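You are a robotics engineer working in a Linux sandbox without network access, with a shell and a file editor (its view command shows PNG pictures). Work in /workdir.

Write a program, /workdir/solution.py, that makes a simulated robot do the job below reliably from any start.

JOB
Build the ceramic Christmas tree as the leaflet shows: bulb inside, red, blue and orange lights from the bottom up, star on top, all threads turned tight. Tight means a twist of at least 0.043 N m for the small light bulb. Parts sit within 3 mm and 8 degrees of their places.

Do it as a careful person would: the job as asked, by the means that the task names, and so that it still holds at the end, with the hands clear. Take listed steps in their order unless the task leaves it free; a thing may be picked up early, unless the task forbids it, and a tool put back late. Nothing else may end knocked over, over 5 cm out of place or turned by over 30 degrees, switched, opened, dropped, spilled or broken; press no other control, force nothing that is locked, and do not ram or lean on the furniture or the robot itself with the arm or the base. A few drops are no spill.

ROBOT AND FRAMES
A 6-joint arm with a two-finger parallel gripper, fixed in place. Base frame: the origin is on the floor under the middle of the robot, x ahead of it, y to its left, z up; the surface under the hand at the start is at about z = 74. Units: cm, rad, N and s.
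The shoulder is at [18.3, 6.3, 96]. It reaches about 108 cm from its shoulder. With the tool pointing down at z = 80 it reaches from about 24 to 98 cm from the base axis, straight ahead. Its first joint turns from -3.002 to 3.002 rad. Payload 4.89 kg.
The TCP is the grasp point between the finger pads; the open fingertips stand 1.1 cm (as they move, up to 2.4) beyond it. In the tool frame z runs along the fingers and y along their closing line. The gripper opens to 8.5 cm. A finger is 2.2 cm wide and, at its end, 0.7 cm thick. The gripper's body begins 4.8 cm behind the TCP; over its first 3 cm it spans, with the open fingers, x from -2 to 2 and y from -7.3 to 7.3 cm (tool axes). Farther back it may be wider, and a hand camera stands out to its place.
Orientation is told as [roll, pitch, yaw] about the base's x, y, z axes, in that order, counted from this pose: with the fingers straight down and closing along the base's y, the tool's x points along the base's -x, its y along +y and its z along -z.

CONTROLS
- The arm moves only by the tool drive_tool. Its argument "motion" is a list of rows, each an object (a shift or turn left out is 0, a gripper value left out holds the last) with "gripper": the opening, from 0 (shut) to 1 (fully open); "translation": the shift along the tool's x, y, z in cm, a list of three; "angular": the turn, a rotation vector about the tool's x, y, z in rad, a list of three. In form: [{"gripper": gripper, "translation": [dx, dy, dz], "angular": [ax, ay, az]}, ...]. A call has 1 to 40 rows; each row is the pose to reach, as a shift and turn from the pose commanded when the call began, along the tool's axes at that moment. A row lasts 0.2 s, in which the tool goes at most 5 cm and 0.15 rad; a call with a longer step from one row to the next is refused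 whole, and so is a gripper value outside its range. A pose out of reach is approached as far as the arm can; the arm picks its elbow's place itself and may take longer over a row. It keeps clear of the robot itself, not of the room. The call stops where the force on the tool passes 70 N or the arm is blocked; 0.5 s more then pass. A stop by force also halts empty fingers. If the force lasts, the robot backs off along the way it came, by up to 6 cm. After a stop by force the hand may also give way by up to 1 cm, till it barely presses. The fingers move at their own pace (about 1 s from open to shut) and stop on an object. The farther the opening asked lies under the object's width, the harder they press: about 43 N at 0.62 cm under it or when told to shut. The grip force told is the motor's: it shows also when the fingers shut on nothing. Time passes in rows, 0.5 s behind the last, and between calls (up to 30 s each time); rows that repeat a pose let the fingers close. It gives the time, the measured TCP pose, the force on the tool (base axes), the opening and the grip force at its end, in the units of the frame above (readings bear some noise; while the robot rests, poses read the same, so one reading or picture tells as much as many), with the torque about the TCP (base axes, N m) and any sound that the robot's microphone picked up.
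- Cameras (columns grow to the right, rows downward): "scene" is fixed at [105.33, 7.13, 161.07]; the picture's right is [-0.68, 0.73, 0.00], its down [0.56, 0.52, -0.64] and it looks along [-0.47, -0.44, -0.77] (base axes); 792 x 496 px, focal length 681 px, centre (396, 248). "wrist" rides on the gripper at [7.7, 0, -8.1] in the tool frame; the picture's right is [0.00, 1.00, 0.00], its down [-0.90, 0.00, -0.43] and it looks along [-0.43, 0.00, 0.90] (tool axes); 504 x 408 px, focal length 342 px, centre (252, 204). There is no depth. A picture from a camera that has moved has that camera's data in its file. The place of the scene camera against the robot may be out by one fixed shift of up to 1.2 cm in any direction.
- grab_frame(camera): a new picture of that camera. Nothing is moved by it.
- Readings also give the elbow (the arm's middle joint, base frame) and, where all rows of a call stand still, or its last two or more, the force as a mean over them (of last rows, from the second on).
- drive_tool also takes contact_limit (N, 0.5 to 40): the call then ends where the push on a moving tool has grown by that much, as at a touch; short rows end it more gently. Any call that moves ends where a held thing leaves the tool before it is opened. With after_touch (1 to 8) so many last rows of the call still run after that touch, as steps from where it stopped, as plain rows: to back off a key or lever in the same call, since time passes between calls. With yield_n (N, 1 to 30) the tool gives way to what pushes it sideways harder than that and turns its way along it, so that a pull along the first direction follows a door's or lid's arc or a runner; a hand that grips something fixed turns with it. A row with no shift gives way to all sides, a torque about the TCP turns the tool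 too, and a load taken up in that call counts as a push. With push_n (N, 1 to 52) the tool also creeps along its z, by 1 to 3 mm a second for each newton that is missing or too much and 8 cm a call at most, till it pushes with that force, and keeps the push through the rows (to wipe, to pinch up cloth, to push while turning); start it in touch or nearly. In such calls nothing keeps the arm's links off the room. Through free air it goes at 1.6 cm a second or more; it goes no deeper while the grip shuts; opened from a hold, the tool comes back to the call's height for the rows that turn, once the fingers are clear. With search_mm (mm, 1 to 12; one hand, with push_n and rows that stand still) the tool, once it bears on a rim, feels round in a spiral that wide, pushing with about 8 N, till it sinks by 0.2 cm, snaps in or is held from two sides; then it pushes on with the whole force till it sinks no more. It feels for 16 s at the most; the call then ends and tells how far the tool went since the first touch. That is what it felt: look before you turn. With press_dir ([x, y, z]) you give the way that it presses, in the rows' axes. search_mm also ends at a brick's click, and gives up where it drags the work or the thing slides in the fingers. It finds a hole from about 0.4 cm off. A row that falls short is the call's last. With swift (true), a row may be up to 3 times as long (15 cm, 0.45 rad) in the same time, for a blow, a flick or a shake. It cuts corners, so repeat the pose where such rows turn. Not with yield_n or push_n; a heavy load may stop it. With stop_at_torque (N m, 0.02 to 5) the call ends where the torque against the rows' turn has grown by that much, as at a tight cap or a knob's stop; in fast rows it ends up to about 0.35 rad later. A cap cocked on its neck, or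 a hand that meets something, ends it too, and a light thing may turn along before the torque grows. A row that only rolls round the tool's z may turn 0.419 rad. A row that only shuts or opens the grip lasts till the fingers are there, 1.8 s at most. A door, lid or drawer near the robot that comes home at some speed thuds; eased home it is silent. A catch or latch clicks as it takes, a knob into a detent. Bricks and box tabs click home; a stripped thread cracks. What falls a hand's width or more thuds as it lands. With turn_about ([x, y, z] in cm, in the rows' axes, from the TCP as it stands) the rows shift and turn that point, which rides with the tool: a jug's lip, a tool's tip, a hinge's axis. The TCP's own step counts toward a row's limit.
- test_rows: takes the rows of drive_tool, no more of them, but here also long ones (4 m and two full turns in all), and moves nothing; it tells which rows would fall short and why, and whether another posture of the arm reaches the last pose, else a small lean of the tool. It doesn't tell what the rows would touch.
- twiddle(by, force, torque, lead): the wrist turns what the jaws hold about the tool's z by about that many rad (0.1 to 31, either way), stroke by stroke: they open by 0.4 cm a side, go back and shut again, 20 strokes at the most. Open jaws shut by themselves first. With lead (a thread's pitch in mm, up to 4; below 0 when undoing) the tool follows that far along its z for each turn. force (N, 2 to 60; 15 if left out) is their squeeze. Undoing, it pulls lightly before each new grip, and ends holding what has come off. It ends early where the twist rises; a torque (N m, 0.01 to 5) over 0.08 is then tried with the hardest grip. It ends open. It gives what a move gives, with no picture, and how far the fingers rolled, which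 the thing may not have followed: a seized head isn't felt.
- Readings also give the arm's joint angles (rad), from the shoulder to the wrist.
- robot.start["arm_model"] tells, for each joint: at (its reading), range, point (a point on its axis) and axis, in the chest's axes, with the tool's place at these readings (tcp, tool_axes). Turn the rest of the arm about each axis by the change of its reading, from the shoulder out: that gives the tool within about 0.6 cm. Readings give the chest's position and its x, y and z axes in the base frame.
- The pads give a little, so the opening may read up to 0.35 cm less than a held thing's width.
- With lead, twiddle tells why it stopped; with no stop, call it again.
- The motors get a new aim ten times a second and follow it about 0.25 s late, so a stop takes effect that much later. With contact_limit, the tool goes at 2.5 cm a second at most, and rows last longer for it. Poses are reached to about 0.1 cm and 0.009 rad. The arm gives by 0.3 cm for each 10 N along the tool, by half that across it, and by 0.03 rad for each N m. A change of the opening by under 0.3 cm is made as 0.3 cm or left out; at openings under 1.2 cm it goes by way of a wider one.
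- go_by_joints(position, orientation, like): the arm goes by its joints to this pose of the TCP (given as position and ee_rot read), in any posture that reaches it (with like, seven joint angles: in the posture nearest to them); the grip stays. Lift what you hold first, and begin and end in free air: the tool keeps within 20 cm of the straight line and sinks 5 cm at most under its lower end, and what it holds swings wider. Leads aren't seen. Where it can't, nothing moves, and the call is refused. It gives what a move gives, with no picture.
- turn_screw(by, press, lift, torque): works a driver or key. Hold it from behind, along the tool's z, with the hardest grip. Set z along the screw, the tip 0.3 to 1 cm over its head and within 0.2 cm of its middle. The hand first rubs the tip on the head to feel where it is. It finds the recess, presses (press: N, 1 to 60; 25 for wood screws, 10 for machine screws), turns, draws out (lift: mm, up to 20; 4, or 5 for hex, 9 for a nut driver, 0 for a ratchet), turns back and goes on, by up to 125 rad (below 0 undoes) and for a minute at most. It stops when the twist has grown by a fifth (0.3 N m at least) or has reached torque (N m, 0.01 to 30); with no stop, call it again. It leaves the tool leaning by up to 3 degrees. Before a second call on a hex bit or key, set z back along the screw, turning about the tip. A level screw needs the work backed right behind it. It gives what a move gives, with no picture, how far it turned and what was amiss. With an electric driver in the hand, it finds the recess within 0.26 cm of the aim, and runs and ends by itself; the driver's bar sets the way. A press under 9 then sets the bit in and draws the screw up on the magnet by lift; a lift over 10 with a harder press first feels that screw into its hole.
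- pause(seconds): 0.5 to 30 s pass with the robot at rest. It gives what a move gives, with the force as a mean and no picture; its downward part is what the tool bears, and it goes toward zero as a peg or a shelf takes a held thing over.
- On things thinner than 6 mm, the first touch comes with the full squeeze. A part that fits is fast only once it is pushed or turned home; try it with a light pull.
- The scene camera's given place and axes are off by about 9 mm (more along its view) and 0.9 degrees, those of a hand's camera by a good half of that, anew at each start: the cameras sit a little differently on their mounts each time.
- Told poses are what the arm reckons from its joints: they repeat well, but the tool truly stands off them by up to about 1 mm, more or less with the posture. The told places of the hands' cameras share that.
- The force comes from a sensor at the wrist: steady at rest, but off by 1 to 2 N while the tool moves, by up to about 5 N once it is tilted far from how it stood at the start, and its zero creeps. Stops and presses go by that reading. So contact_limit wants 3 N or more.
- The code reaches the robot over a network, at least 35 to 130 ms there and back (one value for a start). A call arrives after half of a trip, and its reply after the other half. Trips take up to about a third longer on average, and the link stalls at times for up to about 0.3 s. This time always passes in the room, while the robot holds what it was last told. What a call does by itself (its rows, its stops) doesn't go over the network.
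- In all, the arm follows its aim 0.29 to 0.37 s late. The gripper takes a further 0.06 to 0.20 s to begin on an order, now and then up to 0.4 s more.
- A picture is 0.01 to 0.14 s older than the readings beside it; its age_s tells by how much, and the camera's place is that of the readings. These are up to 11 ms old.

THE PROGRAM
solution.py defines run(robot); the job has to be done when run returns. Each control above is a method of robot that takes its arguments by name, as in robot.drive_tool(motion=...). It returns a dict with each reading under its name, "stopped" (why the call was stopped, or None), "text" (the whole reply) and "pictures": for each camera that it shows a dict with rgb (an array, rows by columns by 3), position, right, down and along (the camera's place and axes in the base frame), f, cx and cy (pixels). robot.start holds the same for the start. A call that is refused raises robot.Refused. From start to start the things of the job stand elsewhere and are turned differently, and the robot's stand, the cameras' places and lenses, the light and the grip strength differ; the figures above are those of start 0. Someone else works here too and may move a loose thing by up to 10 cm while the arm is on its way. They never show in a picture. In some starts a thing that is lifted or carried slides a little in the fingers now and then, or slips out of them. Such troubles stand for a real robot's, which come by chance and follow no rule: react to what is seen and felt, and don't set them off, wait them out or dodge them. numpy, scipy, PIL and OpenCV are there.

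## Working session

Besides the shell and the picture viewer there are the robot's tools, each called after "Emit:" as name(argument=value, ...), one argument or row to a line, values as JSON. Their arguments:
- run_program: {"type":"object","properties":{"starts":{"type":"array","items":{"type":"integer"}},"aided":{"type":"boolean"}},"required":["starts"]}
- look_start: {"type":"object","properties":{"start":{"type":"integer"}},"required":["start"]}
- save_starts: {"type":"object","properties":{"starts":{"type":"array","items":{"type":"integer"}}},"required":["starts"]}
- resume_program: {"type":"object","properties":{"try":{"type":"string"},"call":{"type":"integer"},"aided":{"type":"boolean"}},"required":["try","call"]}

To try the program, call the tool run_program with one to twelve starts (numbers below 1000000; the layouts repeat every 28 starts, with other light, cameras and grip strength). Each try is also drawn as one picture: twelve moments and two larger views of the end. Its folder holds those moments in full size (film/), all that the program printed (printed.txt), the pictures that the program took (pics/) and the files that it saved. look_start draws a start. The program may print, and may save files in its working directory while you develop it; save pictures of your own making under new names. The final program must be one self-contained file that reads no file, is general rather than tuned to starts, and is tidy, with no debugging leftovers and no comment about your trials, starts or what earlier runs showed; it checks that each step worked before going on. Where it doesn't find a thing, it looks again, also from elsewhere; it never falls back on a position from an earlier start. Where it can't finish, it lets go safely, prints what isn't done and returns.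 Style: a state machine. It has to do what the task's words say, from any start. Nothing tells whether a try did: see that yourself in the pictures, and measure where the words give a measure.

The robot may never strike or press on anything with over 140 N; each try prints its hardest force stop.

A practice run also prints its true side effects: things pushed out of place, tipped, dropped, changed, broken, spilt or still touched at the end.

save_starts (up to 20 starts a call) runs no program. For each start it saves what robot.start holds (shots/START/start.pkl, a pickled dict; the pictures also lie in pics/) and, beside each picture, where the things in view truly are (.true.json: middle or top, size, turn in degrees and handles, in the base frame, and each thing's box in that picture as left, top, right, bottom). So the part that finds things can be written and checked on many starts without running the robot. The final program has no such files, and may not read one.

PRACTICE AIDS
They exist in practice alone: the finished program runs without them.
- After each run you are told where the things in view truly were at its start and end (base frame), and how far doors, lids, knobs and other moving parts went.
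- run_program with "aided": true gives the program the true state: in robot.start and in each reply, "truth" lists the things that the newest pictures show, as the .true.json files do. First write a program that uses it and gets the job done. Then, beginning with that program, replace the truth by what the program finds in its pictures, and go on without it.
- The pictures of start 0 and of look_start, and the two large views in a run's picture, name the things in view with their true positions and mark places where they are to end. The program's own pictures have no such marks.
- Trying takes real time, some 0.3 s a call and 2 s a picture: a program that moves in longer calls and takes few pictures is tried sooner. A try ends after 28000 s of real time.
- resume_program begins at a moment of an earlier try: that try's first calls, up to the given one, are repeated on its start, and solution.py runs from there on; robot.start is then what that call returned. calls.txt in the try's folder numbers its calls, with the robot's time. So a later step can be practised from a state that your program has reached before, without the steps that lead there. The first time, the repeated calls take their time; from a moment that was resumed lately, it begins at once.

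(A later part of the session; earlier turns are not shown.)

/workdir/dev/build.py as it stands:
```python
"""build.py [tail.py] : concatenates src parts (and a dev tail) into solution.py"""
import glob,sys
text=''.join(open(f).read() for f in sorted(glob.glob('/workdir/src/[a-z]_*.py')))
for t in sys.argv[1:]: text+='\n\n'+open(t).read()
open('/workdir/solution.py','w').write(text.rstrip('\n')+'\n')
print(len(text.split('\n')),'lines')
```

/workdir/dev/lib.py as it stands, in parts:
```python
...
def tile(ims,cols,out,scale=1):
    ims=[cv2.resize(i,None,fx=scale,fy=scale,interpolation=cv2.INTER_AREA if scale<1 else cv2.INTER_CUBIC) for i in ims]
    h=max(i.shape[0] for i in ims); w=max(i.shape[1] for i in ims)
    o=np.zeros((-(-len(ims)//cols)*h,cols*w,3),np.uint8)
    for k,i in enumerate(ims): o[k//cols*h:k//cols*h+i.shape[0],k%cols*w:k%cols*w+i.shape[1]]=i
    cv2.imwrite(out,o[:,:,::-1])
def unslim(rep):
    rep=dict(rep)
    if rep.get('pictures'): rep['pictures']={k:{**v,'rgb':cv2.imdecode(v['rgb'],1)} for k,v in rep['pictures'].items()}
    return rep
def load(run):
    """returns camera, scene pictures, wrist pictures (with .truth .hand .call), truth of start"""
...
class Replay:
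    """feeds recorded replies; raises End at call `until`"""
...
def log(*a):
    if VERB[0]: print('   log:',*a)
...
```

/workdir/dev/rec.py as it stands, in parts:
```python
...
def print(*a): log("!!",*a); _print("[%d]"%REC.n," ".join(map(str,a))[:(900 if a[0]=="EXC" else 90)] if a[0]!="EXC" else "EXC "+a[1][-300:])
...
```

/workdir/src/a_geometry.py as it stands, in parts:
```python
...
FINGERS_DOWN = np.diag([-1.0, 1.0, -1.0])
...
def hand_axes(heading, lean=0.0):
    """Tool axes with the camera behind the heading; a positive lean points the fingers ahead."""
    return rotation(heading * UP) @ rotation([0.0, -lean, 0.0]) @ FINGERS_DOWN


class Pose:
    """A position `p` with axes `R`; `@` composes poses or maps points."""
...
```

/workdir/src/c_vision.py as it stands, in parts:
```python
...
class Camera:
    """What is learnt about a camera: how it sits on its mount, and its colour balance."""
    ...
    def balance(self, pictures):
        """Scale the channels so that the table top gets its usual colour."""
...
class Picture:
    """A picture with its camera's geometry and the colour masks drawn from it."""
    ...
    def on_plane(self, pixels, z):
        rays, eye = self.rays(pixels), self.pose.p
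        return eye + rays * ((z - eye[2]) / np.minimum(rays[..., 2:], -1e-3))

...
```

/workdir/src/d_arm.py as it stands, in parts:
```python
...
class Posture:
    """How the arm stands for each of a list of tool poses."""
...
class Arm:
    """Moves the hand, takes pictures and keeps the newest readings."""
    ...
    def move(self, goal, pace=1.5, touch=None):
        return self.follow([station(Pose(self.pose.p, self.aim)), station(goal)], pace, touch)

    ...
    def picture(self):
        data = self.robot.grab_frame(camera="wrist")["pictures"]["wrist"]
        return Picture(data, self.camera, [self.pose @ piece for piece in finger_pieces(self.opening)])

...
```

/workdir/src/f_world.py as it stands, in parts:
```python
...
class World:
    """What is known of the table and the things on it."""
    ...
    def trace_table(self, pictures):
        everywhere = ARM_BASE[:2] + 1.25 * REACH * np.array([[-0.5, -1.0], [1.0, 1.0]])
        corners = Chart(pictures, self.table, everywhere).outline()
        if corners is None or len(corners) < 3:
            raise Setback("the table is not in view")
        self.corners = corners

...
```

Emit:
run_program(
  starts=[10,18,1,3,6,7,9,11],
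  aided=true,
)

```text
start 10: the program ran to its end; ended at 636 s after 302 calls; force stops 0; side effects: none; picture: runs/020_start10/film.png
truly, at the start (base frame, cm): ceramic tree foot middle [64.4, -59.1, 76.8], turned -86.0 degrees; ceramic tree middle [88.1, -56.3, 83.9], turned -3.0 degrees; red peg light middle [20.4, -38.3, 75.9], turned -147.0 degrees; red peg light middle [19.1, -57.3, 75.9], turned -27.0 degrees; red peg light middle [25.4, -78.6, 75.9], turned 34.0 degrees; red peg light middle [53.2, -52.6, 75.9], turned 122.0 degrees; blue peg light middle [42.1, -54.3, 76.7], turned 127.0 degrees; blue peg light middle [41.5, -90.4, 75.9], turned -140.0 degrees; blue peg light middle [15.2, -51.5, 75.9], turned -134.0 degrees; blue peg light middle [49.5, -53.8, 75.9], turned 17.0 degrees; orange peg light middle [17.2, -63.1, 75.9], turned -100.0 degrees; orange peg light middle [59.4, -45.4, 75.9], turned 93.0 degrees; orange peg light middle [20.9, -62.1, 75.9], turned -39.0 degrees; orange peg light middle [51.9, -45.8, 75.9], turned -96.0 degrees; tree star middle [38.9, -68.6, 78.1], turned -155.0 degrees; small light bulb middle [29.3, -84.4, 75.1], turned 80.0 degrees
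truly, at the end (base frame, cm): ceramic tree foot middle [59.2, -62.8, 76.8], turned -86.0 degrees; ceramic tree middle [88.1, -56.3, 83.9], turned -3.0 degrees; red peg light middle [20.4, -38.3, 75.9], turned -147.0 degrees; red peg light middle [19.1, -57.3, 75.9], turned -27.0 degrees; red peg light middle [25.4, -78.6, 75.9], turned 34.0 degrees; red peg light middle [30.6, -57.0, 76.7], turned 99.0 degrees; blue peg light middle [42.1, -54.3, 76.7], turned 127.0 degrees; blue peg light middle [41.5, -90.4, 75.9], turned -140.0 degrees; blue peg light middle [49.5, -53.8, 75.9], turned 17.0 degrees; orange peg light middle [17.2, -63.1, 75.9], turned -100.0 degrees; orange peg light middle [25.8, -47.0, 76.7], turned 71.0 degrees; orange peg light middle [20.9, -62.1, 75.9], turned -39.0 degrees; orange peg light middle [51.9, -45.8, 75.9], turned -96.0 degrees; tree star middle [38.9, -68.6, 78.1], turned -155.0 degrees; small light bulb middle [47.0, -41.9, 75.1], turned 34.0 degrees; peg light holder middle [32.7, -51.9, 75.0], turned -179.0 degrees
[127] insert_bulb: the bulb does not go into its place
[189] insert_bulb: the bulb does not go into its place
[247] insert_bulb: no place to look from
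[296] insert_bulb: the hole is not where it was
[302] Not done: bulb screwed tight, tree on its foot, red light (place 1), red light (place 2), 
cpu 53 calls 302

start 18: the program ran to its end; ended at 1641 s after 844 calls; force stops 0; side effects: none; picture: runs/020_start18/film.png
truly, at the start (base frame, cm): ceramic tree foot middle [70.5, -51.7, 76.8], turned 177.0 degrees; ceramic tree middle [92.6, -53.9, 83.9], turned 88.0 degrees; red peg light middle [38.0, -68.6, 75.9], turned 71.0 degrees; red peg light middle [61.6, -38.3, 75.9], turned -25.0 degrees; red peg light middle [50.3, -69.3, 75.9], turned 109.0 degrees; red peg light middle [69.1, -61.8, 75.9], turned -155.0 degrees; blue peg light middle [39.9, -76.9, 75.9], turned 156.0 degrees; blue peg light middle [60.9, -34.5, 75.9], turned 102.0 degrees; blue peg light middle [71.3, -71.4, 75.9], turned 56.0 degrees; blue peg light middle [55.8, -35.6, 75.9], turned -96.0 degrees; orange peg light middle [41.7, -70.6, 75.9], turned 154.0 degrees; orange peg light middle [60.4, -65.6, 75.9], turned 172.0 degrees; orange peg light middle [58.7, -43.9, 75.9], turned 55.0 degrees; orange peg light middle [50.3, -32.4, 75.9], turned 111.0 degrees; tree star middle [45.0, -63.1, 78.1], turned 171.0 degrees; small light bulb middle [26.7, -48.9, 75.1], turned -83.0 degrees
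truly, at the end (base frame, cm): ceramic tree foot middle [64.2, -51.0, 76.8], turned 172.0 degrees; ceramic tree middle [64.1, -51.0, 87.5], turned 61.0 degrees; red peg light middle [68.2, -43.8, 81.9], turned 41.0 degrees; red peg light middle [60.0, -58.3, 81.9], turned 80.0 degrees; red peg light middle [56.9, -47.0, 81.9], turned 141.0 degrees; red peg light middle [71.4, -55.2, 81.9], turned -89.0 degrees; blue peg light middle [63.4, -57.3, 86.9], turned -43.0 degrees; blue peg light middle [57.9, -50.3, 86.9], turned 137.0 degrees; blue peg light middle [64.9, -44.7, 86.9], turned 4.0 degrees; blue peg light middle [70.4, -51.8, 86.9], turned 129.0 degrees; orange peg light middle [63.0, -46.8, 91.5], turned 147.0 degrees; orange peg light middle [59.9, -52.2, 91.5], turned -119.0 degrees; orange peg light middle [65.3, -55.2, 91.5], turned -168.0 degrees; orange peg light middle [68.3, -49.8, 91.5], turned -8.0 degrees; tree star middle [28.8, -53.2, 74.6], turned -98.0 degrees; peg light holder middle [41.5, -48.5, 75.0], turned -180.0 degrees
[100] insert_bulb: the bulb is not where it was
[153] insert_bulb: no place to look from
[664] fit_star: the star does not go into its place
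[764] put_away: the star does not go into its place
[765] recover: the arm stopped: stopped in row 7: the held thing left the tool; the commanded po
[805] fit_star: the star is not to be seen
[843] fit_star: the star is not to be seen
[844] Not done: star (place 13).
cpu 113 calls 844

start 1: the program ran to its end; ended at 45 s after 25 calls; force stops 0; side effects: none; picture: runs/020_start1/film.png
truly, at the start (base frame, cm): ceramic tree foot middle [64.9, -60.7, 76.8], turned -173.0 degrees; ceramic tree middle [89.8, -62.8, 83.9], turned -72.0 degrees; red peg light middle [61.0, -40.0, 75.9], turned 145.0 degrees; red peg light middle [63.9, -72.9, 75.9], turned 39.0 degrees; red peg light middle [44.5, -66.8, 75.9], turned 138.0 degrees; red peg light middle [51.7, -50.7, 75.9], turned 157.0 degrees; blue peg light middle [53.4, -43.4, 75.9], turned -40.0 degrees; blue peg light middle [66.7, -47.3, 75.9], turned 162.0 degrees; blue peg light middle [49.5, -66.4, 75.9], turned -131.0 degrees; blue peg light middle [53.0, -60.8, 75.9], turned 65.0 degrees; orange peg light middle [57.7, -46.5, 75.9], turned 10.0 degrees; orange peg light middle [57.7, -49.9, 75.9], turned -41.0 degrees; orange peg light middle [61.9, -47.8, 75.9], turned -153.0 degrees; orange peg light middle [46.4, -62.1, 75.9], turned -112.0 degrees; tree star middle [46.2, -75.2, 78.1], turned 154.0 degrees; small light bulb middle [58.9, -73.8, 75.1], turned 134.0 degrees
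truly, at the end (base frame, cm): ceramic tree foot middle [64.9, -60.7, 76.8], turned -173.0 degrees; ceramic tree middle [89.8, -62.8, 83.9], turned -72.0 degrees; red peg light middle [61.0, -40.0, 75.9], turned 145.0 degrees; red peg light middle [63.9, -72.9, 75.9], turned 39.0 degrees; red peg light middle [44.5, -66.8, 75.9], turned 138.0 degrees; red peg light middle [51.7, -50.7, 75.9], turned 157.0 degrees; blue peg light middle [53.4, -43.4, 75.9], turned -40.0 degrees; blue peg light middle [66.7, -47.3, 75.9], turned 162.0 degrees; blue peg light middle [49.5, -66.4, 75.9], turned -131.0 degrees; blue peg light middle [53.0, -60.8, 75.9], turned 65.0 degrees; orange peg light middle [57.7, -46.5, 75.9], turned 10.0 degrees; orange peg light middle [57.7, -49.9, 75.9], turned -41.0 degrees; orange peg light middle [61.9, -47.8, 75.9], turned -153.0 degrees; orange peg light middle [46.4, -62.1, 75.9], turned -112.0 degrees; tree star middle [46.2, -75.2, 78.1], turned 154.0 degrees; small light bulb middle [58.9, -73.8, 75.1], turned 134.0 degrees
[2] survey: the arm stopped: stopped in row 3: the arm was blocked (forearm on something outsi
[4] survey: the arm stopped: stopped in row 3: the arm was blocked; the commanded pose is now 
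[16] survey: the arm stopped: stopped in row 6: the arm was blocked; the commanded pose is now 
[25] survey: the arm stopped: stopped in row 14: the arm was blocked (forearm on something outs
[25] Not done: bulb screwed tight, tree on its foot, red light (place 1), red light (place 2), 
cpu 3 calls 25

start 3: the program ran to its end; ended at 1322 s after 611 calls; force stops 0; side effects: none; picture: runs/020_start3/film.png
truly, at the start (base frame, cm): ceramic tree foot middle [67.1, -50.8, 76.8], turned 88.0 degrees; ceramic tree middle [95.7, -55.1, 83.9], turned 40.0 degrees; red peg light middle [56.9, -45.2, 75.9], turned -150.0 degrees; red peg light middle [36.6, -39.2, 75.9], turned 17.0 degrees; red peg light middle [54.5, -53.7, 75.9], turned -8.0 degrees; red peg light middle [36.4, -34.2, 75.9], turned -53.0 degrees; blue peg light middle [70.0, -37.2, 75.9], turned -168.0 degrees; blue peg light middle [46.8, -64.2, 75.9], turned -58.0 degrees; blue peg light middle [52.7, -40.6, 75.9], turned -172.0 degrees; blue peg light middle [20.8, -52.6, 75.9], turned -120.0 degrees; orange peg light middle [31.0, -35.0, 75.9], turned -33.0 degrees; orange peg light middle [52.5, -61.2, 75.9], turned 152.0 degrees; orange peg light middle [55.0, -71.7, 75.9], turned 133.0 degrees; orange peg light middle [42.0, -60.7, 75.9], turned -80.0 degrees; tree star middle [43.4, -72.4, 78.1], turned 176.0 degrees; small light bulb middle [62.3, -65.2, 75.1], turned 111.0 degrees
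truly, at the end (base frame, cm): ceramic tree foot middle [63.2, -50.9, 76.8], turned 88.0 degrees; ceramic tree middle [63.2, -51.0, 87.5], turned 60.0 degrees; red peg light middle [59.1, -58.3, 81.9], turned -40.0 degrees; red peg light middle [67.4, -43.8, 81.9], turned -41.0 degrees; red peg light middle [70.5, -55.2, 81.9], turned -154.0 degrees; red peg light middle [56.0, -46.9, 81.9], turned -15.0 degrees; blue peg light middle [69.5, -51.9, 86.9], turned 49.0 degrees; blue peg light middle [64.1, -44.8, 86.9], turned -87.0 degrees; blue peg light middle [56.9, -50.3, 86.9], turned -123.0 degrees; blue peg light middle [62.4, -57.3, 86.9], turned 73.0 degrees; orange peg light middle [67.5, -49.9, 91.5], turned -130.0 degrees; orange peg light middle [64.4, -55.3, 91.5], turned -59.0 degrees; orange peg light middle [59.0, -52.2, 91.5], turned -146.0 degrees; orange peg light middle [62.0, -46.8, 91.5], turned -88.0 degrees; tree star middle [63.2, -51.0, 99.6], turned 150.0 degrees
[130] insert_bulb: the bulb is not where it was
[185] insert_bulb: the bulb is not where it was
[611] The tree is built.
cpu 96 calls 611

start 6: the program ran to its end; ended at 304 s after 153 calls; force stops 0; side effects: none; picture: runs/020_start6/film.png
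truly, at the start (base frame, cm): ceramic tree foot middle [67.8, -45.6, 76.8], turned 34.0 degrees; ceramic tree middle [98.8, -50.7, 83.9], turned 74.0 degrees; red peg light middle [48.2, -75.6, 75.9], turned -52.0 degrees; red peg light middle [23.9, -59.2, 75.9], turned 159.0 degrees; red peg light middle [76.4, -60.6, 75.9], turned 140.0 degrees; blue peg light middle [27.7, -58.8, 75.9], turned 99.0 degrees; blue peg light middle [52.3, -83.3, 75.9], turned 139.0 degrees; orange peg light middle [25.1, -43.2, 75.9], turned -32.0 degrees; orange peg light middle [38.2, -43.4, 75.9], turned 157.0 degrees; orange peg light middle [53.5, -68.1, 75.9], turned 87.0 degrees; orange peg light middle [65.0, -65.2, 75.9], turned -18.0 degrees; tree star middle [47.7, -67.0, 78.1], turned 179.0 degrees; small light bulb middle [34.6, -73.4, 75.1], turned 24.0 degrees
truly, at the end (base frame, cm): ceramic tree foot middle [62.2, -46.0, 76.8], turned 35.0 degrees; ceramic tree middle [98.8, -50.7, 83.9], turned 74.0 degrees; red peg light middle [48.2, -75.6, 75.9], turned -52.0 degrees; red peg light middle [23.9, -59.2, 75.9], turned 159.0 degrees; red peg light middle [67.0, -58.8, 75.9], turned -49.0 degrees; red peg light middle [76.4, -60.6, 75.9], turned 140.0 degrees; blue peg light middle [27.7, -58.8, 75.9], turned 99.0 degrees; blue peg light middle [62.7, -69.5, 75.9], turned -99.0 degrees; blue peg light middle [72.2, -60.1, 75.9], turned -63.0 degrees; blue peg light middle [52.3, -83.3, 75.9], turned 139.0 degrees; orange peg light middle [25.1, -43.2, 75.9], turned -32.0 degrees; orange peg light middle [38.2, -43.4, 75.9], turned 157.0 degrees; orange peg light middle [53.5, -68.1, 75.9], turned 87.0 degrees; orange peg light middle [65.0, -65.2, 75.9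], turned -18.0 degrees; tree star middle [47.7, -67.0, 78.1], turned 179.0 degrees; small light bulb middle [34.6, -73.4, 75.1], turned 24.0 degrees
[72] insert_bulb: the bulb is not to be seen
[109] insert_bulb: the hand does not get at the bulb
[148] insert_bulb: the hand does not get at the bulb
[153] survey: the arm stopped: stopped in row 8: the arm was blocked (forearm on something outsi
[153] Not done: bulb screwed tight, tree on its foot, red light (place 1), red light (place 2), 
cpu 41 calls 153

start 7: the program ran to its end; ended at 1098 s after 505 calls; force stops 0; side effects: none; picture: runs/020_start7/film.png
truly, at the start (base frame, cm): ceramic tree foot middle [66.7, -50.6, 76.8], turned -131.0 degrees; ceramic tree middle [94.3, -52.3, 83.9], turned -75.0 degrees; red peg light middle [26.1, -31.6, 75.9], turned 146.0 degrees; red peg light middle [18.4, -35.4, 75.9], turned -53.0 degrees; red peg light middle [38.6, -63.8, 75.9], turned 48.0 degrees; red peg light middle [21.9, -55.0, 75.9], turned -143.0 degrees; blue peg light middle [69.0, -35.1, 75.9], turned -78.0 degrees; blue peg light middle [51.0, -50.0, 75.9], turned -45.0 degrees; blue peg light middle [25.7, -61.9, 75.9], turned -127.0 degrees; blue peg light middle [23.6, -45.4, 75.9], turned -168.0 degrees; orange peg light middle [34.7, -72.3, 75.9], turned -69.0 degrees; orange peg light middle [52.3, -53.4, 75.9], turned -18.0 degrees; orange peg light middle [44.7, -66.4, 75.9], turned -18.0 degrees; orange peg light middle [64.7, -28.6, 75.9], turned 101.0 degrees; tree star middle [44.8, -55.7, 78.1], turned -179.0 degrees; small light bulb middle [49.3, -63.9, 75.1], turned 86.0 degrees
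truly, at the end (base frame, cm): ceramic tree foot middle [63.8, -51.0, 76.8], turned -131.0 degrees; ceramic tree middle [63.9, -50.9, 87.5], turned -120.0 degrees; red peg light middle [71.1, -55.1, 81.9], turned 77.0 degrees; red peg light middle [59.7, -58.2, 81.9], turned 165.0 degrees; red peg light middle [56.7, -46.8, 81.9], turned 97.0 degrees; red peg light middle [68.0, -43.7, 81.9], turned -173.0 degrees; blue peg light middle [57.6, -50.1, 86.9], turned -7.0 degrees; blue peg light middle [64.7, -44.7, 86.9], turned -145.0 degrees; blue peg light middle [70.1, -51.7, 86.9], turned 95.0 degrees; orange peg light middle [62.8, -46.7, 91.5], turned -65.0 degrees; orange peg light middle [68.1, -49.7, 91.5], turned -161.0 degrees; orange peg light middle [59.6, -52.1, 91.5], turned 65.0 degrees; orange peg light middle [65.0, -55.2, 91.5], turned -120.0 degrees; tree star middle [63.8, -50.9, 99.6], turned 150.0 degrees; star holder middle [44.8, -55.7, 75.0], turned -179.0 degrees; tree leaflet middle [72.3, -79.4, 87.3], turned -177.0 degrees
[93] insert_bulb: the bulb is not where it was
[505] The tree is built.
cpu 86 calls 505

start 9: the program ran to its end; ended at 937 s after 423 calls; force stops 0; side effects: none; picture: runs/020_start9/film.png
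truly, at the start (base frame, cm): ceramic tree foot middle [73.6, -35.1, 76.8], turned -82.0 degrees; ceramic tree middle [101.4, -45.8, 83.9], turned 57.0 degrees; red peg light middle [36.8, -71.9, 75.9], turned -19.0 degrees; red peg light middle [26.4, -50.0, 75.9], turned 57.0 degrees; red peg light middle [30.1, -68.7, 75.9], turned -128.0 degrees; red peg light middle [63.9, -65.6, 75.9], turned -124.0 degrees; blue peg light middle [65.8, -62.1, 75.9], turned 111.0 degrees; blue peg light middle [46.7, -56.6, 75.9], turned 40.0 degrees; blue peg light middle [46.7, -26.2, 75.9], turned -50.0 degrees; blue peg light middle [54.7, -34.5, 75.9], turned -12.0 degrees; orange peg light middle [55.8, -44.8, 75.9], turned -16.0 degrees; orange peg light middle [58.4, -59.3, 75.9], turned 166.0 degrees; orange peg light middle [57.4, -51.3, 75.9], turned -53.0 degrees; orange peg light middle [62.7, -54.3, 75.9], turned 51.0 degrees; tree star middle [50.6, -63.3, 78.1], turned 164.0 degrees; small light bulb middle [60.5, -40.0, 75.1], turned 85.0 degrees
truly, at the end (base frame, cm): ceramic tree middle [73.7, -35.0, 87.5], turned 75.0 degrees; red peg light middle [65.7, -32.9, 81.9], turned 45.0 degrees; red peg light middle [75.8, -27.0, 81.9], turned 31.0 degrees; red peg light middle [71.6, -43.1, 81.9], turned 21.0 degrees; red peg light middle [81.7, -37.2, 81.9], turned 115.0 degrees; blue peg light middle [74.5, -41.3, 86.9], turned -95.0 degrees; blue peg light middle [72.9, -28.8, 86.9], turned 25.0 degrees; blue peg light middle [79.9, -34.2, 86.9], turned -177.0 degrees; blue peg light middle [67.4, -35.9, 86.9], turned 41.0 degrees; orange peg light middle [71.4, -31.3, 91.5], turned -19.0 degrees; orange peg light middle [77.4, -32.8, 91.5], turned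 73.0 degrees; orange peg light middle [69.9, -37.3, 91.5], turned 34.0 degrees; orange peg light middle [75.9, -38.8, 91.5], turned -132.0 degrees; tree star middle [73.6, -35.0, 99.6], turned 165.0 degrees
[423] The tree is built.
cpu 64 calls 423

start 11: the program ran to its end; ended at 1012 s after 461 calls; force stops 0; side effects: none; picture: runs/020_start11/film.png
truly, at the start (base frame, cm): ceramic tree foot middle [61.1, -58.3, 76.8], turned -172.0 degrees; ceramic tree middle [86.8, -52.0, 83.9], turned -14.0 degrees; red peg light middle [43.8, -58.7, 75.9], turned 152.0 degrees; red peg light middle [60.9, -42.8, 75.9], turned 144.0 degrees; red peg light middle [45.1, -38.2, 75.9], turned 111.0 degrees; blue peg light middle [36.4, -70.3, 75.9], turned -167.0 degrees; blue peg light middle [48.2, -66.5, 75.9], turned 172.0 degrees; blue peg light middle [57.5, -39.8, 75.9], turned 106.0 degrees; blue peg light middle [47.3, -61.7, 75.9], turned 8.0 degrees; orange peg light middle [23.6, -57.3, 75.9], turned -62.0 degrees; orange peg light middle [44.2, -62.6, 75.9], turned 17.0 degrees; orange peg light middle [17.5, -45.4, 75.9], turned 173.0 degrees; orange peg light middle [20.4, -32.3, 75.9], turned -125.0 degrees; tree star middle [35.0, -62.6, 78.1], turned -178.0 degrees; small light bulb middle [27.2, -72.2, 75.1], turned 154.0 degrees; peg light holder middle [31.5, -48.5, 75.0], turned 180.0 degrees
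truly, at the end (base frame, cm): ceramic tree foot middle [60.8, -55.4, 76.8], turned -178.0 degrees; ceramic tree middle [60.7, -55.5, 87.5], turned -30.0 degrees; red peg light middle [64.8, -48.2, 81.9], turned 101.0 degrees; red peg light middle [67.9, -59.6, 81.9], turned -25.0 degrees; red peg light middle [53.5, -51.3, 81.9], turned 95.0 degrees; red peg light middle [56.6, -62.7, 81.9], turned -134.0 degrees; blue peg light middle [61.5, -49.2, 86.9], turned -163.0 degrees; blue peg light middle [54.4, -54.7, 86.9], turned -128.0 degrees; blue peg light middle [66.9, -56.3, 86.9], turned -35.0 degrees; blue peg light middle [59.9, -61.8, 86.9], turned -162.0 degrees; orange peg light middle [61.9, -59.7, 91.5], turned -35.0 degrees; orange peg light middle [59.5, -51.3, 91.5], turned 11.0 degrees; orange peg light middle [56.4, -56.7, 91.5], turned -82.0 degrees; orange peg light middle [64.9, -54.3, 91.5], turned -110.0 degrees; tree star middle [60.7, -55.5, 99.6], turned 150.0 degrees; tree leaflet middle [53.2, -85.4, 87.3], turned -176.0 degrees
[461] The tree is built.
cpu 72 calls 461
```

```bash
cd /workdir/dev; for s in 1 6; do grep '!!' ../runs/020_start$s/log.txt | cut -c1-330; done; python - <<'E'
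from lib import *
for run,ns in (('020_start1',(0,2,4,14,16,23,25)),('020_start6',(0,151,153))):
    r=Replay(run)
    for n in ns:
        nm,kw,rep=r.log[n]
        if 'position' in rep:
            pose=Pose(rep['position'],Rotation.from_euler('xyz',rep['ee_rot']).as_matrix()@FINGERS_DOWN)
            P=Posture([pose])
            print(run,n,nm,rep['position'],rep['ee_rot'],'q',rep['joint angles'],'elbow',rep['elbow'],'pan %.2f roll %.2f spare %.1f'%(P.pan[0],P.roll[0],P.spare[0]), kw.get('motion',[0])[-1])
print(r.log[153][2]['text'])
E
```

```text
[2] !! survey: the arm stopped: stopped in row 3: the arm was blocked (forearm on something outside); the commanded pose is now the measured one
[4] !! survey: the arm stopped: stopped in row 3: the arm was blocked; the commanded pose is now the measured one
[16] !! survey: the arm stopped: stopped in row 6: the arm was blocked; the commanded pose is now the measured one
[25] !! survey: the arm stopped: stopped in row 14: the arm was blocked (forearm on something outside); the commanded pose is now the measured one
[25] !! Not done: bulb screwed tight, tree on its foot, red light (place 1), red light (place 2), red light (place 3), red light (place 4), blue light (place 5), blue light (place 6), blue light (place 7), blue light (place 8), orange light (place 9), orange light (place 10), orange light (place 11), orange light (place 12), sta
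[72] !! insert_bulb: the bulb is not to be seen
[109] !! insert_bulb: the hand does not get at the bulb
[148] !! insert_bulb: the hand does not get at the bulb
[153] !! survey: the arm stopped: stopped in row 8: the arm was blocked (forearm on something outside); the commanded pose is now the measured one
[153] !! Not done: bulb screwed tight, tree on its foot, red light (place 1), red light (place 2), red light (place 3), red light (place 4), blue light (place 5), blue light (place 6), blue light (place 7), blue light (place 8), orange light (place 9), orange light (place 10), orange light (place 11), orange light (place 12), st
020_start1 0 start [3.69, -55.91, 109.39] [0.0, 0.002, 0.0] q [-1.854, 0.127, 0.0, 1.56, 1.688, 1.573, -1.854] elbow [5.2, -5.39, 138.19] pan -1.85 roll -1.85 spare 16.5 0
020_start1 2 drive_tool [6.05, -55.81, 109.63] [-0.003, -0.014, -0.023] q [-1.819, 0.12, 0.0, 1.562, 1.682, 1.557, -1.796] elbow [5.39, -5.11, 138.18] pan -1.82 roll -1.80 spare 17.3 {'translation': [-14.91559950750862, -7.892460710876286, -0.9746638583667249], 'angular': [0.011331730712055062, -0.13565701295845628, 0.17145463679352493]}
020_start1 4 drive_tool [9.0, -56.53, 110.2] [-0.005, -0.028, -0.023] q [-1.77, 0.136, 0.0, 1.529, 1.665, 1.543, -1.747] elbow [5.5, -5.8, 138.09] pan -1.77 roll -1.75 spare 18.1 {'translation': [-15.710703811183645, -10.90626931327531, -3.5482773455027825], 'angular': [-0.0029583541373296835, -0.11676697717848324, 0.0007024719088274937]}
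020_start1 14 drive_tool [14.86, -63.58, 112.14] [0.005, 0.116, 0.382] q [-1.602, 0.314, 0.0, 1.274, 1.628, 1.677, -1.986] elbow [6.29, -13.11, 136.41] pan -1.60 roll -1.99 spare 14.5 {'translation': [-9.521738881739367, -62.271468989235714, -2.4375854516130886], 'angular': [0.20386081291716632, 0.0017509795471343233, -1.7393087868533006]}
020_start1 16 drive_tool [10.84, -59.67, 111.43] [0.002, -0.024, 0.084] q [-1.726, 0.218, 0.0, 1.398, 1.609, 1.546, -1.81] elbow [5.31, -9.21, 137.5] pan -1.73 roll -1.81 spare 17.1 {'translation': [5.503413187965908, 12.320866257014295, 2.4430968896626553], 'angular': [0.039039668115835695, -0.3300162625996791, 0.7152665186004823]}
020_start1 23 drive_tool [58.57, -54.18, 114.88] [0.0, 0.222, 1.051] q [-0.913, 0.613, 0.0, 0.782, 1.48, 1.775, -1.974] elbow [21.51, -18.9, 130.81] pan -0.91 roll -1.97 spare 5.6 {'translation': [0.0, 0.0, 0.0], 'angular': [0.0, 0.0, 0.0]}
020_start1 25 drive_tool [14.74, -69.96, 113.64] [0.0, 0.054, -0.181] q [-1.62, 0.508, 0.0, 0.941, 1.442, 1.625, -1.438] elbow [5.71, -20.72, 133.09] pan -1.62 roll -1.44 spare 8.2 {'translation': [36.74034088269348, 32.77790331532306, 9.457399998790066], 'angular': [-0.17380066379771988, -0.14494914944076037, 1.2842874029768065]}
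020_start6 0 start [4.37, -47.27, 106.54] [0.0, 0.0, 0.0] q [-1.892, -0.073, 0.0, 1.84, 1.768, 1.571, -1.892] elbow [7.6, 2.68, 138.39] pan -1.89 roll -1.89 spare 15.9 0
020_start6 151 drive_tool [34.22, -63.02, 113.51] [-0.004, -0.046, -0.704] q [-1.354, 0.428, 0.0, 1.077, 1.541, 1.546, -0.649] elbow [10.48, -17.01, 134.69] pan -1.35 roll -0.65 spare 11.0 {'translation': [9.297679519247339, 4.790097851116314, -4.554900541188601], 'angular': [-0.01316440267929649, -0.04985398968483324, -0.5162199548807985]}
020_start6 153 drive_tool [23.16, -67.71, 112.35] [0.004, -0.056, 0.035] q [-1.536, 0.469, 0.0, 1.033, 1.501, 1.515, -1.571] elbow [7.41, -19.2, 133.9] pan -1.54 roll -1.57 spare 10.0 {'translation': [7.712571653711635, -14.406121350353072, 1.0934502215387027], 'angular': [-0.05059641433132493, -0.011541350267363098, -0.8840237701902655]}
clock: 303.8
position: [23.16, -67.71, 112.35]
ee_rot: [0.004, -0.056, 0.035]
contact_force: [-0.4, 0.1, 0.7]
ft_torque: [-0.02, -0.06, -0.01]
opening: 8.53
grip_force: 0.1
joint angles: [-1.536, 0.469, 0.0, 1.033, 1.501, 1.515, -1.571]
elbow: [7.41, -19.2, 133.9]
joints allow a turn about the tool's z of: [4.538, -1.396]
the forearm leant on something, up to 20 N
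chest position: [-0.01, -0.0, 96.01]
chest axes: [[1.0, -0.0001, 0.0], [0.0001, 1.0, 0.0], [0.0, 0.0, 1.0]]
stops so far: 1
stopped in row 8: the arm was blocked (forearm on something outside); the commanded pose is now the measured one
```

View /workdir/shots/1/pics/000_scene.png

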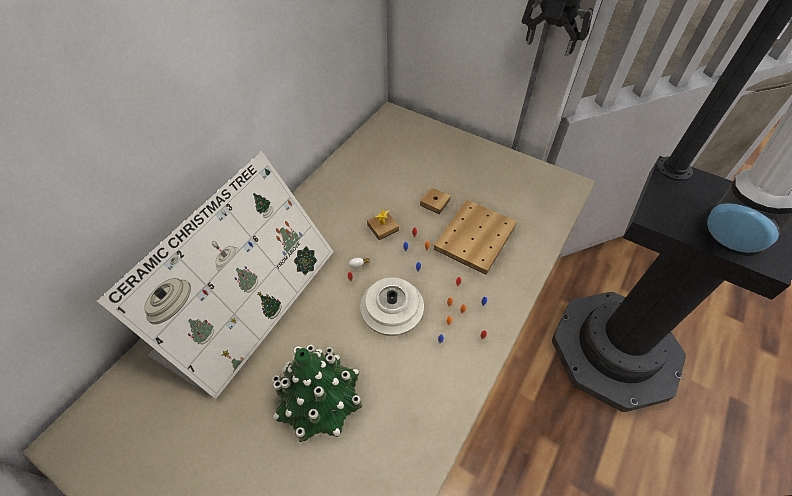

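```bash
cd /workdir/dev; cat > q4.py <<'E'
from lib import *
ims=[]
for s in range(28):
    st=pickle.load(open(f'/workdir/shots/{s}/start.pkl','rb'))
    cam=Camera(); P=Picture(st['pictures']['scene'],cam); cam.balance([P])
    pose=Pose(st['position'],Rotation.from_euler('xyz',st['ee_rot']).as_matrix()@FINGERS_DOWN)
    w=World(pose); w.trace_table([P])
    print(s,np.round(pose.p),np.round(st['ee_rot'],1),np.round(w.corners).astype(int).tolist())
    if s in (6,10,12,17,21,26): ims.append(P.rgb)
tile(ims,3,'/tmp/a.png',0.62)
E
python q4.py
```

```text
0 [ 45. -46. 104.] [0. 0. 0.] [[115, -54], [115, -50], [88, -21], [43, -21], [9, -23], [10, -66], [15, -90], [97, -88]]
1 [  4. -56. 109.] [0. 0. 0.] [[128, -102], [127, -88], [93, -32], [0, -32], [0, -102]]
2 [ 43. -33. 106.] [0. 0. 0.] [[120, -71], [120, -66], [97, -22], [8, -22], [9, -89], [103, -90]]
3 [ 27. -43. 105.] [-0.  0.  0.] [[125, -97], [125, -68], [106, -28], [-2, -28], [-3, -96]]
4 [ 61.  -7. 107.] [-0.  0.  0.] [[128, -30], [39, -30], [11, -78], [11, -84], [22, -97], [126, -96]]
5 [ 35. -36. 105.] [-0.  0.  0.] [[89, -35], [77, -22], [8, -24], [9, -91], [42, -91], [81, -66], [89, -39]]
6 [  4. -47. 107.] [0. 0. 0.] [[133, -106], [133, -46], [121, -36], [6, -36], [5, -106]]
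7 [ 63.  -4. 107.] [0. 0. 0.] [[127, -45], [101, -23], [42, -23], [24, -26], [2, -36], [0, -48], [1, -92], [127, -92]]
8 [ 56. -30. 102.] [ 0.  0. -0.] [[131, -28], [124, -24], [115, -24], [45, -24], [6, -48], [6, -76], [43, -92], [131, -92]]
9 [ 54.   4. 110.] [0. 0. 0.] [[136, -22], [28, -22], [7, -58], [6, -66], [7, -76], [20, -92], [130, -92], [137, -82]]
10 [ 56. -15. 100.] [0. 0. 0.] [[122, -100], [121, -94], [96, -34], [0, -34], [-1, -70], [1, -102], [119, -102]]
11 [ 30. -49. 104.] [0. 0. 0.] [[123, -96], [123, -56], [117, -30], [-4, -30], [-5, -52], [8, -100], [84, -98]]
12 [ 41. -20. 109.] [-0.  0.  0.] [[97, -57], [115, -36], [115, 56], [49, 58], [48, -46], [89, -56]]
13 [ 30. -50. 105.] [0. 0. 0.] [[115, -55], [86, -27], [1, -28], [2, -95], [52, -96], [105, -82], [114, -62]]
14 [ 10. -38. 105.] [0. 0. 0.] [[124, -70], [123, -64], [98, -24], [9, -24], [8, -92], [111, -92]]
15 [ 34. -41. 106.] [0. 0. 0.] [[139, -86], [140, -80], [110, -24], [17, -24], [16, -92], [134, -92]]
16 [ 53. -12. 100.] [0. 0. 0.] [[129, -28], [24, -28], [6, -74], [7, -94], [127, -94], [129, -88]]
17 [ 10. -38. 101.] [-0.  0.  0.] [[104, -29], [95, -22], [40, -22], [10, -24], [10, -92], [43, -92], [93, -68], [104, -33]]
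18 [ 57. -26. 107.] [-0.  0.  0.] [[137, -102], [136, -46], [92, -31], [24, -30], [13, -92], [26, -102]]
19 [ 56.  -5. 106.] [0. 0. 0.] [[120, -25], [14, -25], [-4, -68], [-4, -93], [116, -93], [121, -80]]
20 [ 49.  -3. 103.] [-0. -0.  0.] [[128, -49], [111, -32], [17, -32], [1, -50], [2, -64], [7, -100], [127, -100]]
21 [ 17. -45. 100.] [0. 0. 0.] [[130, -28], [122, -26], [3, -24], [2, -70], [47, -89], [119, -94], [129, -56]]
22 [ 49. -22. 100.] [-0.  0.  0.] [[126, -34], [-2, -32], [-3, -88], [36, -98], [99, -103], [124, -104]]
23 [ 35. -44. 104.] [ 0.  0. -0.] [[124, -96], [134, -72], [134, -68], [97, -28], [11, -30], [12, -98]]
24 [ 46. -44. 101.] [0. 0. 0.] [[106, -78], [105, -73], [76, -32], [-3, -34], [-2, -100], [40, -100], [98, -92]]
25 [ 55. -25. 101.] [-0.  0.  0.] [[61, -78], [104, -52], [103, -32], [50, 48], [33, 48], [34, -79]]
26 [ 13. -37.  99.] [0. 0. 0.] [[134, -24], [31, -24], [26, -33], [31, -92], [134, -92]]
27 [65. 19. 87.] [0. 0. 0.] [[123, -46], [99, -34], [40, -26], [1, -34], [0, -36], [-1, -105], [121, -106]]
```

View /tmp/a.png

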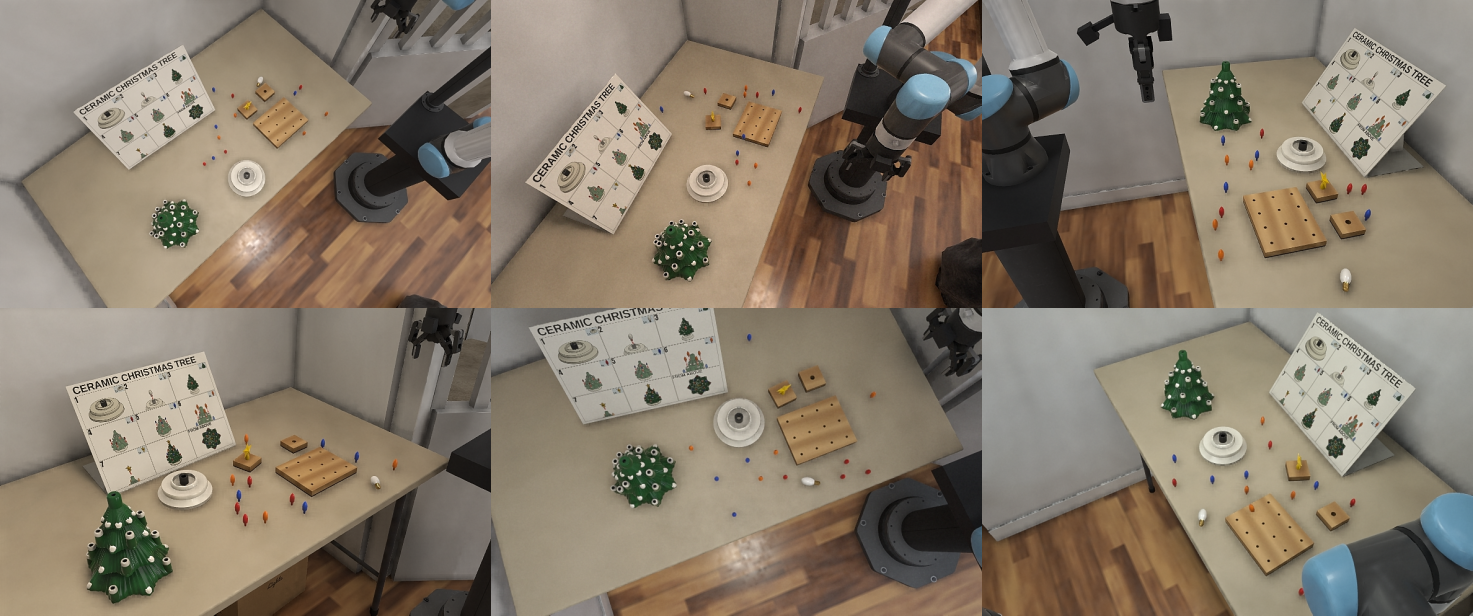

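```bash
cd /workdir/dev; cat > q5.py <<'E'
from lib import *
st=pickle.load(open(f'/workdir/shots/1/start.pkl','rb'))
P=Picture(st['pictures']['scene'],Camera()); W=Picture(st['pictures']['wrist'],Camera())
for px in ((388,102),(515,150),(556,166),(592,182)): print(px,P.on_plane(px,74.0))
a=cv2.resize(P.rgb[0:260,380:720],None,fx=2.2,fy=2.2,interpolation=cv2.INTER_CUBIC)
st=pickle.load(open(f'/workdir/shots/6/start.pkl','rb')); W6=Picture(st['pictures']['wrist'],Camera())
o=np.zeros((572,748+2*504,3),np.uint8); o[:a.shape[0],:748]=a; o[:408,748:748+504]=W.rgb; o[:408,748+504:]=W6.rgb
cv2.imwrite('/tmp/a.png',o[:,:,::-1])
r=Replay('020_start1')
for n in (2,4,16,25):
    rep=r.log[n][2]; pose=Pose(rep['position'],Rotation.from_euler('xyz',rep['ee_rot']).as_matrix()@FINGERS_DOWN)
    print(n,Posture([pose]).links[0][[0,3,7]].round(1).tolist(),[l for l in rep['text'].split('\n') if 'lean' in l or 'force' in l])
E
python q5.py
```

```text
(388, 102) [  -0.7  -101.42   74.  ]
(515, 150) [ -0.53 -56.26  74.  ]
(556, 166) [ -0.27 -43.36  74.  ]
(592, 182) [  0.71 -32.42  74.  ]
2 [[-3.4, -37.1, 134.5], [0.9, -20.1, 136.5], [-5.4, -42.6, 133.8]] ['contact_force: [-0.2, -0.1, 0.6]', 'grip_force: 0.0', 'the forearm leant on something, up to 36 N']
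4 [[-1.7, -38.2, 135.0], [1.8, -21.0, 136.6], [-3.4, -43.8, 134.4]] ['contact_force: [-0.6, -0.4, -0.3]', 'grip_force: 0.1', 'the forearm leant on something, up to 39 N']
16 [[-0.5, -42.0, 136.0], [2.2, -24.6, 136.8], [-2.0, -47.7, 135.7]] ['contact_force: [-0.4, 0.0, -0.3]', 'grip_force: 0.1', 'the forearm leant on something, up to 20 N']
25 [[3.4, -53.7, 137.2], [4.2, -36.2, 135.0], [2.5, -59.5, 137.9]] ['contact_force: [0.0, -0.5, 0.1]', 'mean force: [-3.84, -0.9, 1.58]', 'grip_force: 0.0', 'the forearm leant on something, up to 54 N']
```

View /tmp/a.png

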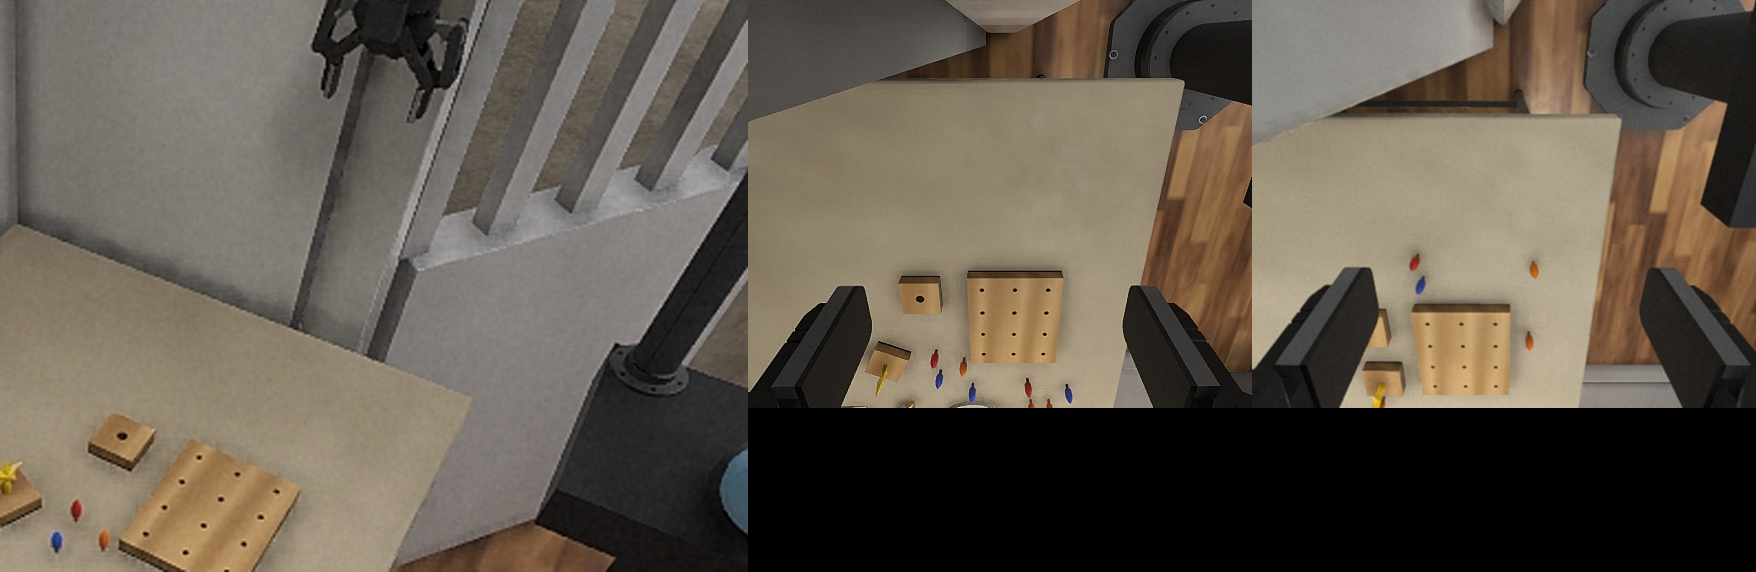

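```bash
cd /workdir/dev; cat > x_room.py <<'E'

def run(robot):
    arm = Arm(robot)
    for p, h, l in (((62, -45, 112), -np.pi/2, 0.0), ((50, -45, 125), -2.6, 0.9), ((45, -45, 135), -2.9, 1.25), ((45, -25, 135), -2.6, 1.25), ((45, -62, 135), -3.3, 1.25)):
        arm.move(Pose(p, hand_axes(h, l)), 3.0)
        arm.picture()
E
cd ..; python dev/build.py dev/x_room.py dev/rec.py
```

```text
2265 lines
```

Emit:
run_program(
  starts=[0],
  aided=true,
)

```text
start 0: the program ran to its end; ended at 15 s after 10 calls; force stops 0; side effects: none; picture: runs/021_start0/film.png
truly, at the start (base frame, cm): ceramic tree foot middle [69.6, -47.3, 76.8], turned -9.0 degrees; ceramic tree middle [96.2, -47.3, 83.9], turned -98.0 degrees; red peg light middle [56.9, -44.7, 75.9], turned 164.0 degrees; red peg light middle [36.2, -28.6, 75.9], turned -101.0 degrees; red peg light middle [60.5, -36.3, 75.9], turned -114.0 degrees; red peg light middle [30.1, -35.2, 75.9], turned 123.0 degrees; blue peg light middle [22.7, -54.2, 75.9], turned -46.0 degrees; blue peg light middle [30.3, -41.9, 74.6], turned 94.0 degrees; blue peg light middle [73.4, -34.0, 75.9], turned -81.0 degrees; blue peg light middle [55.7, -38.1, 75.9], turned -120.0 degrees; orange peg light middle [57.8, -55.0, 75.9], turned -64.0 degrees; orange peg light middle [29.0, -54.2, 75.9], turned -81.0 degrees; orange peg light middle [59.8, -66.5, 75.9], turned 69.0 degrees; orange peg light middle [47.8, -64.8, 75.9], turned 112.0 degrees; tree star middle [50.9, -56.9, 78.1], turned 167.0 degrees; small light bulb middle [35.6, -66.9, 75.1], turned -138.0 degrees
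truly, at the end (base frame, cm): ceramic tree foot middle [69.6, -47.3, 76.8], turned -9.0 degrees; ceramic tree middle [96.2, -47.3, 83.9], turned -98.0 degrees; red peg light middle [56.9, -44.7, 75.9], turned 164.0 degrees; red peg light middle [36.2, -28.6, 75.9], turned -101.0 degrees; red peg light middle [60.5, -36.3, 75.9], turned -114.0 degrees; red peg light middle [30.1, -35.2, 75.9], turned 123.0 degrees; blue peg light middle [22.7, -54.2, 75.9], turned -46.0 degrees; blue peg light middle [30.3, -41.9, 74.6], turned 94.0 degrees; blue peg light middle [73.4, -34.0, 75.9], turned -81.0 degrees; blue peg light middle [55.7, -38.1, 75.9], turned -120.0 degrees; orange peg light middle [57.8, -55.0, 75.9], turned -64.0 degrees; orange peg light middle [29.0, -54.2, 75.9], turned -81.0 degrees; orange peg light middle [59.8, -66.5, 75.9], turned 69.0 degrees; orange peg light middle [47.8, -64.8, 75.9], turned 112.0 degrees; tree star middle [50.9, -56.9, 78.1], turned 167.0 degrees; small light bulb middle [35.6, -66.9, 75.1], turned -138.0 degrees
cpu 0 calls 10
```

```bash
cd /workdir/dev; python - <<'E'
from lib import *
r=Replay('021_start0'); ims=[]
for n in (4,6,8,10):
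    ims.append(unslim(r.log[n][2])['pictures']['wrist']['rgb'][::-1,::-1].copy())
tile(ims,4,'/tmp/a.png',0.85)
E
```

```text
(no output)
```

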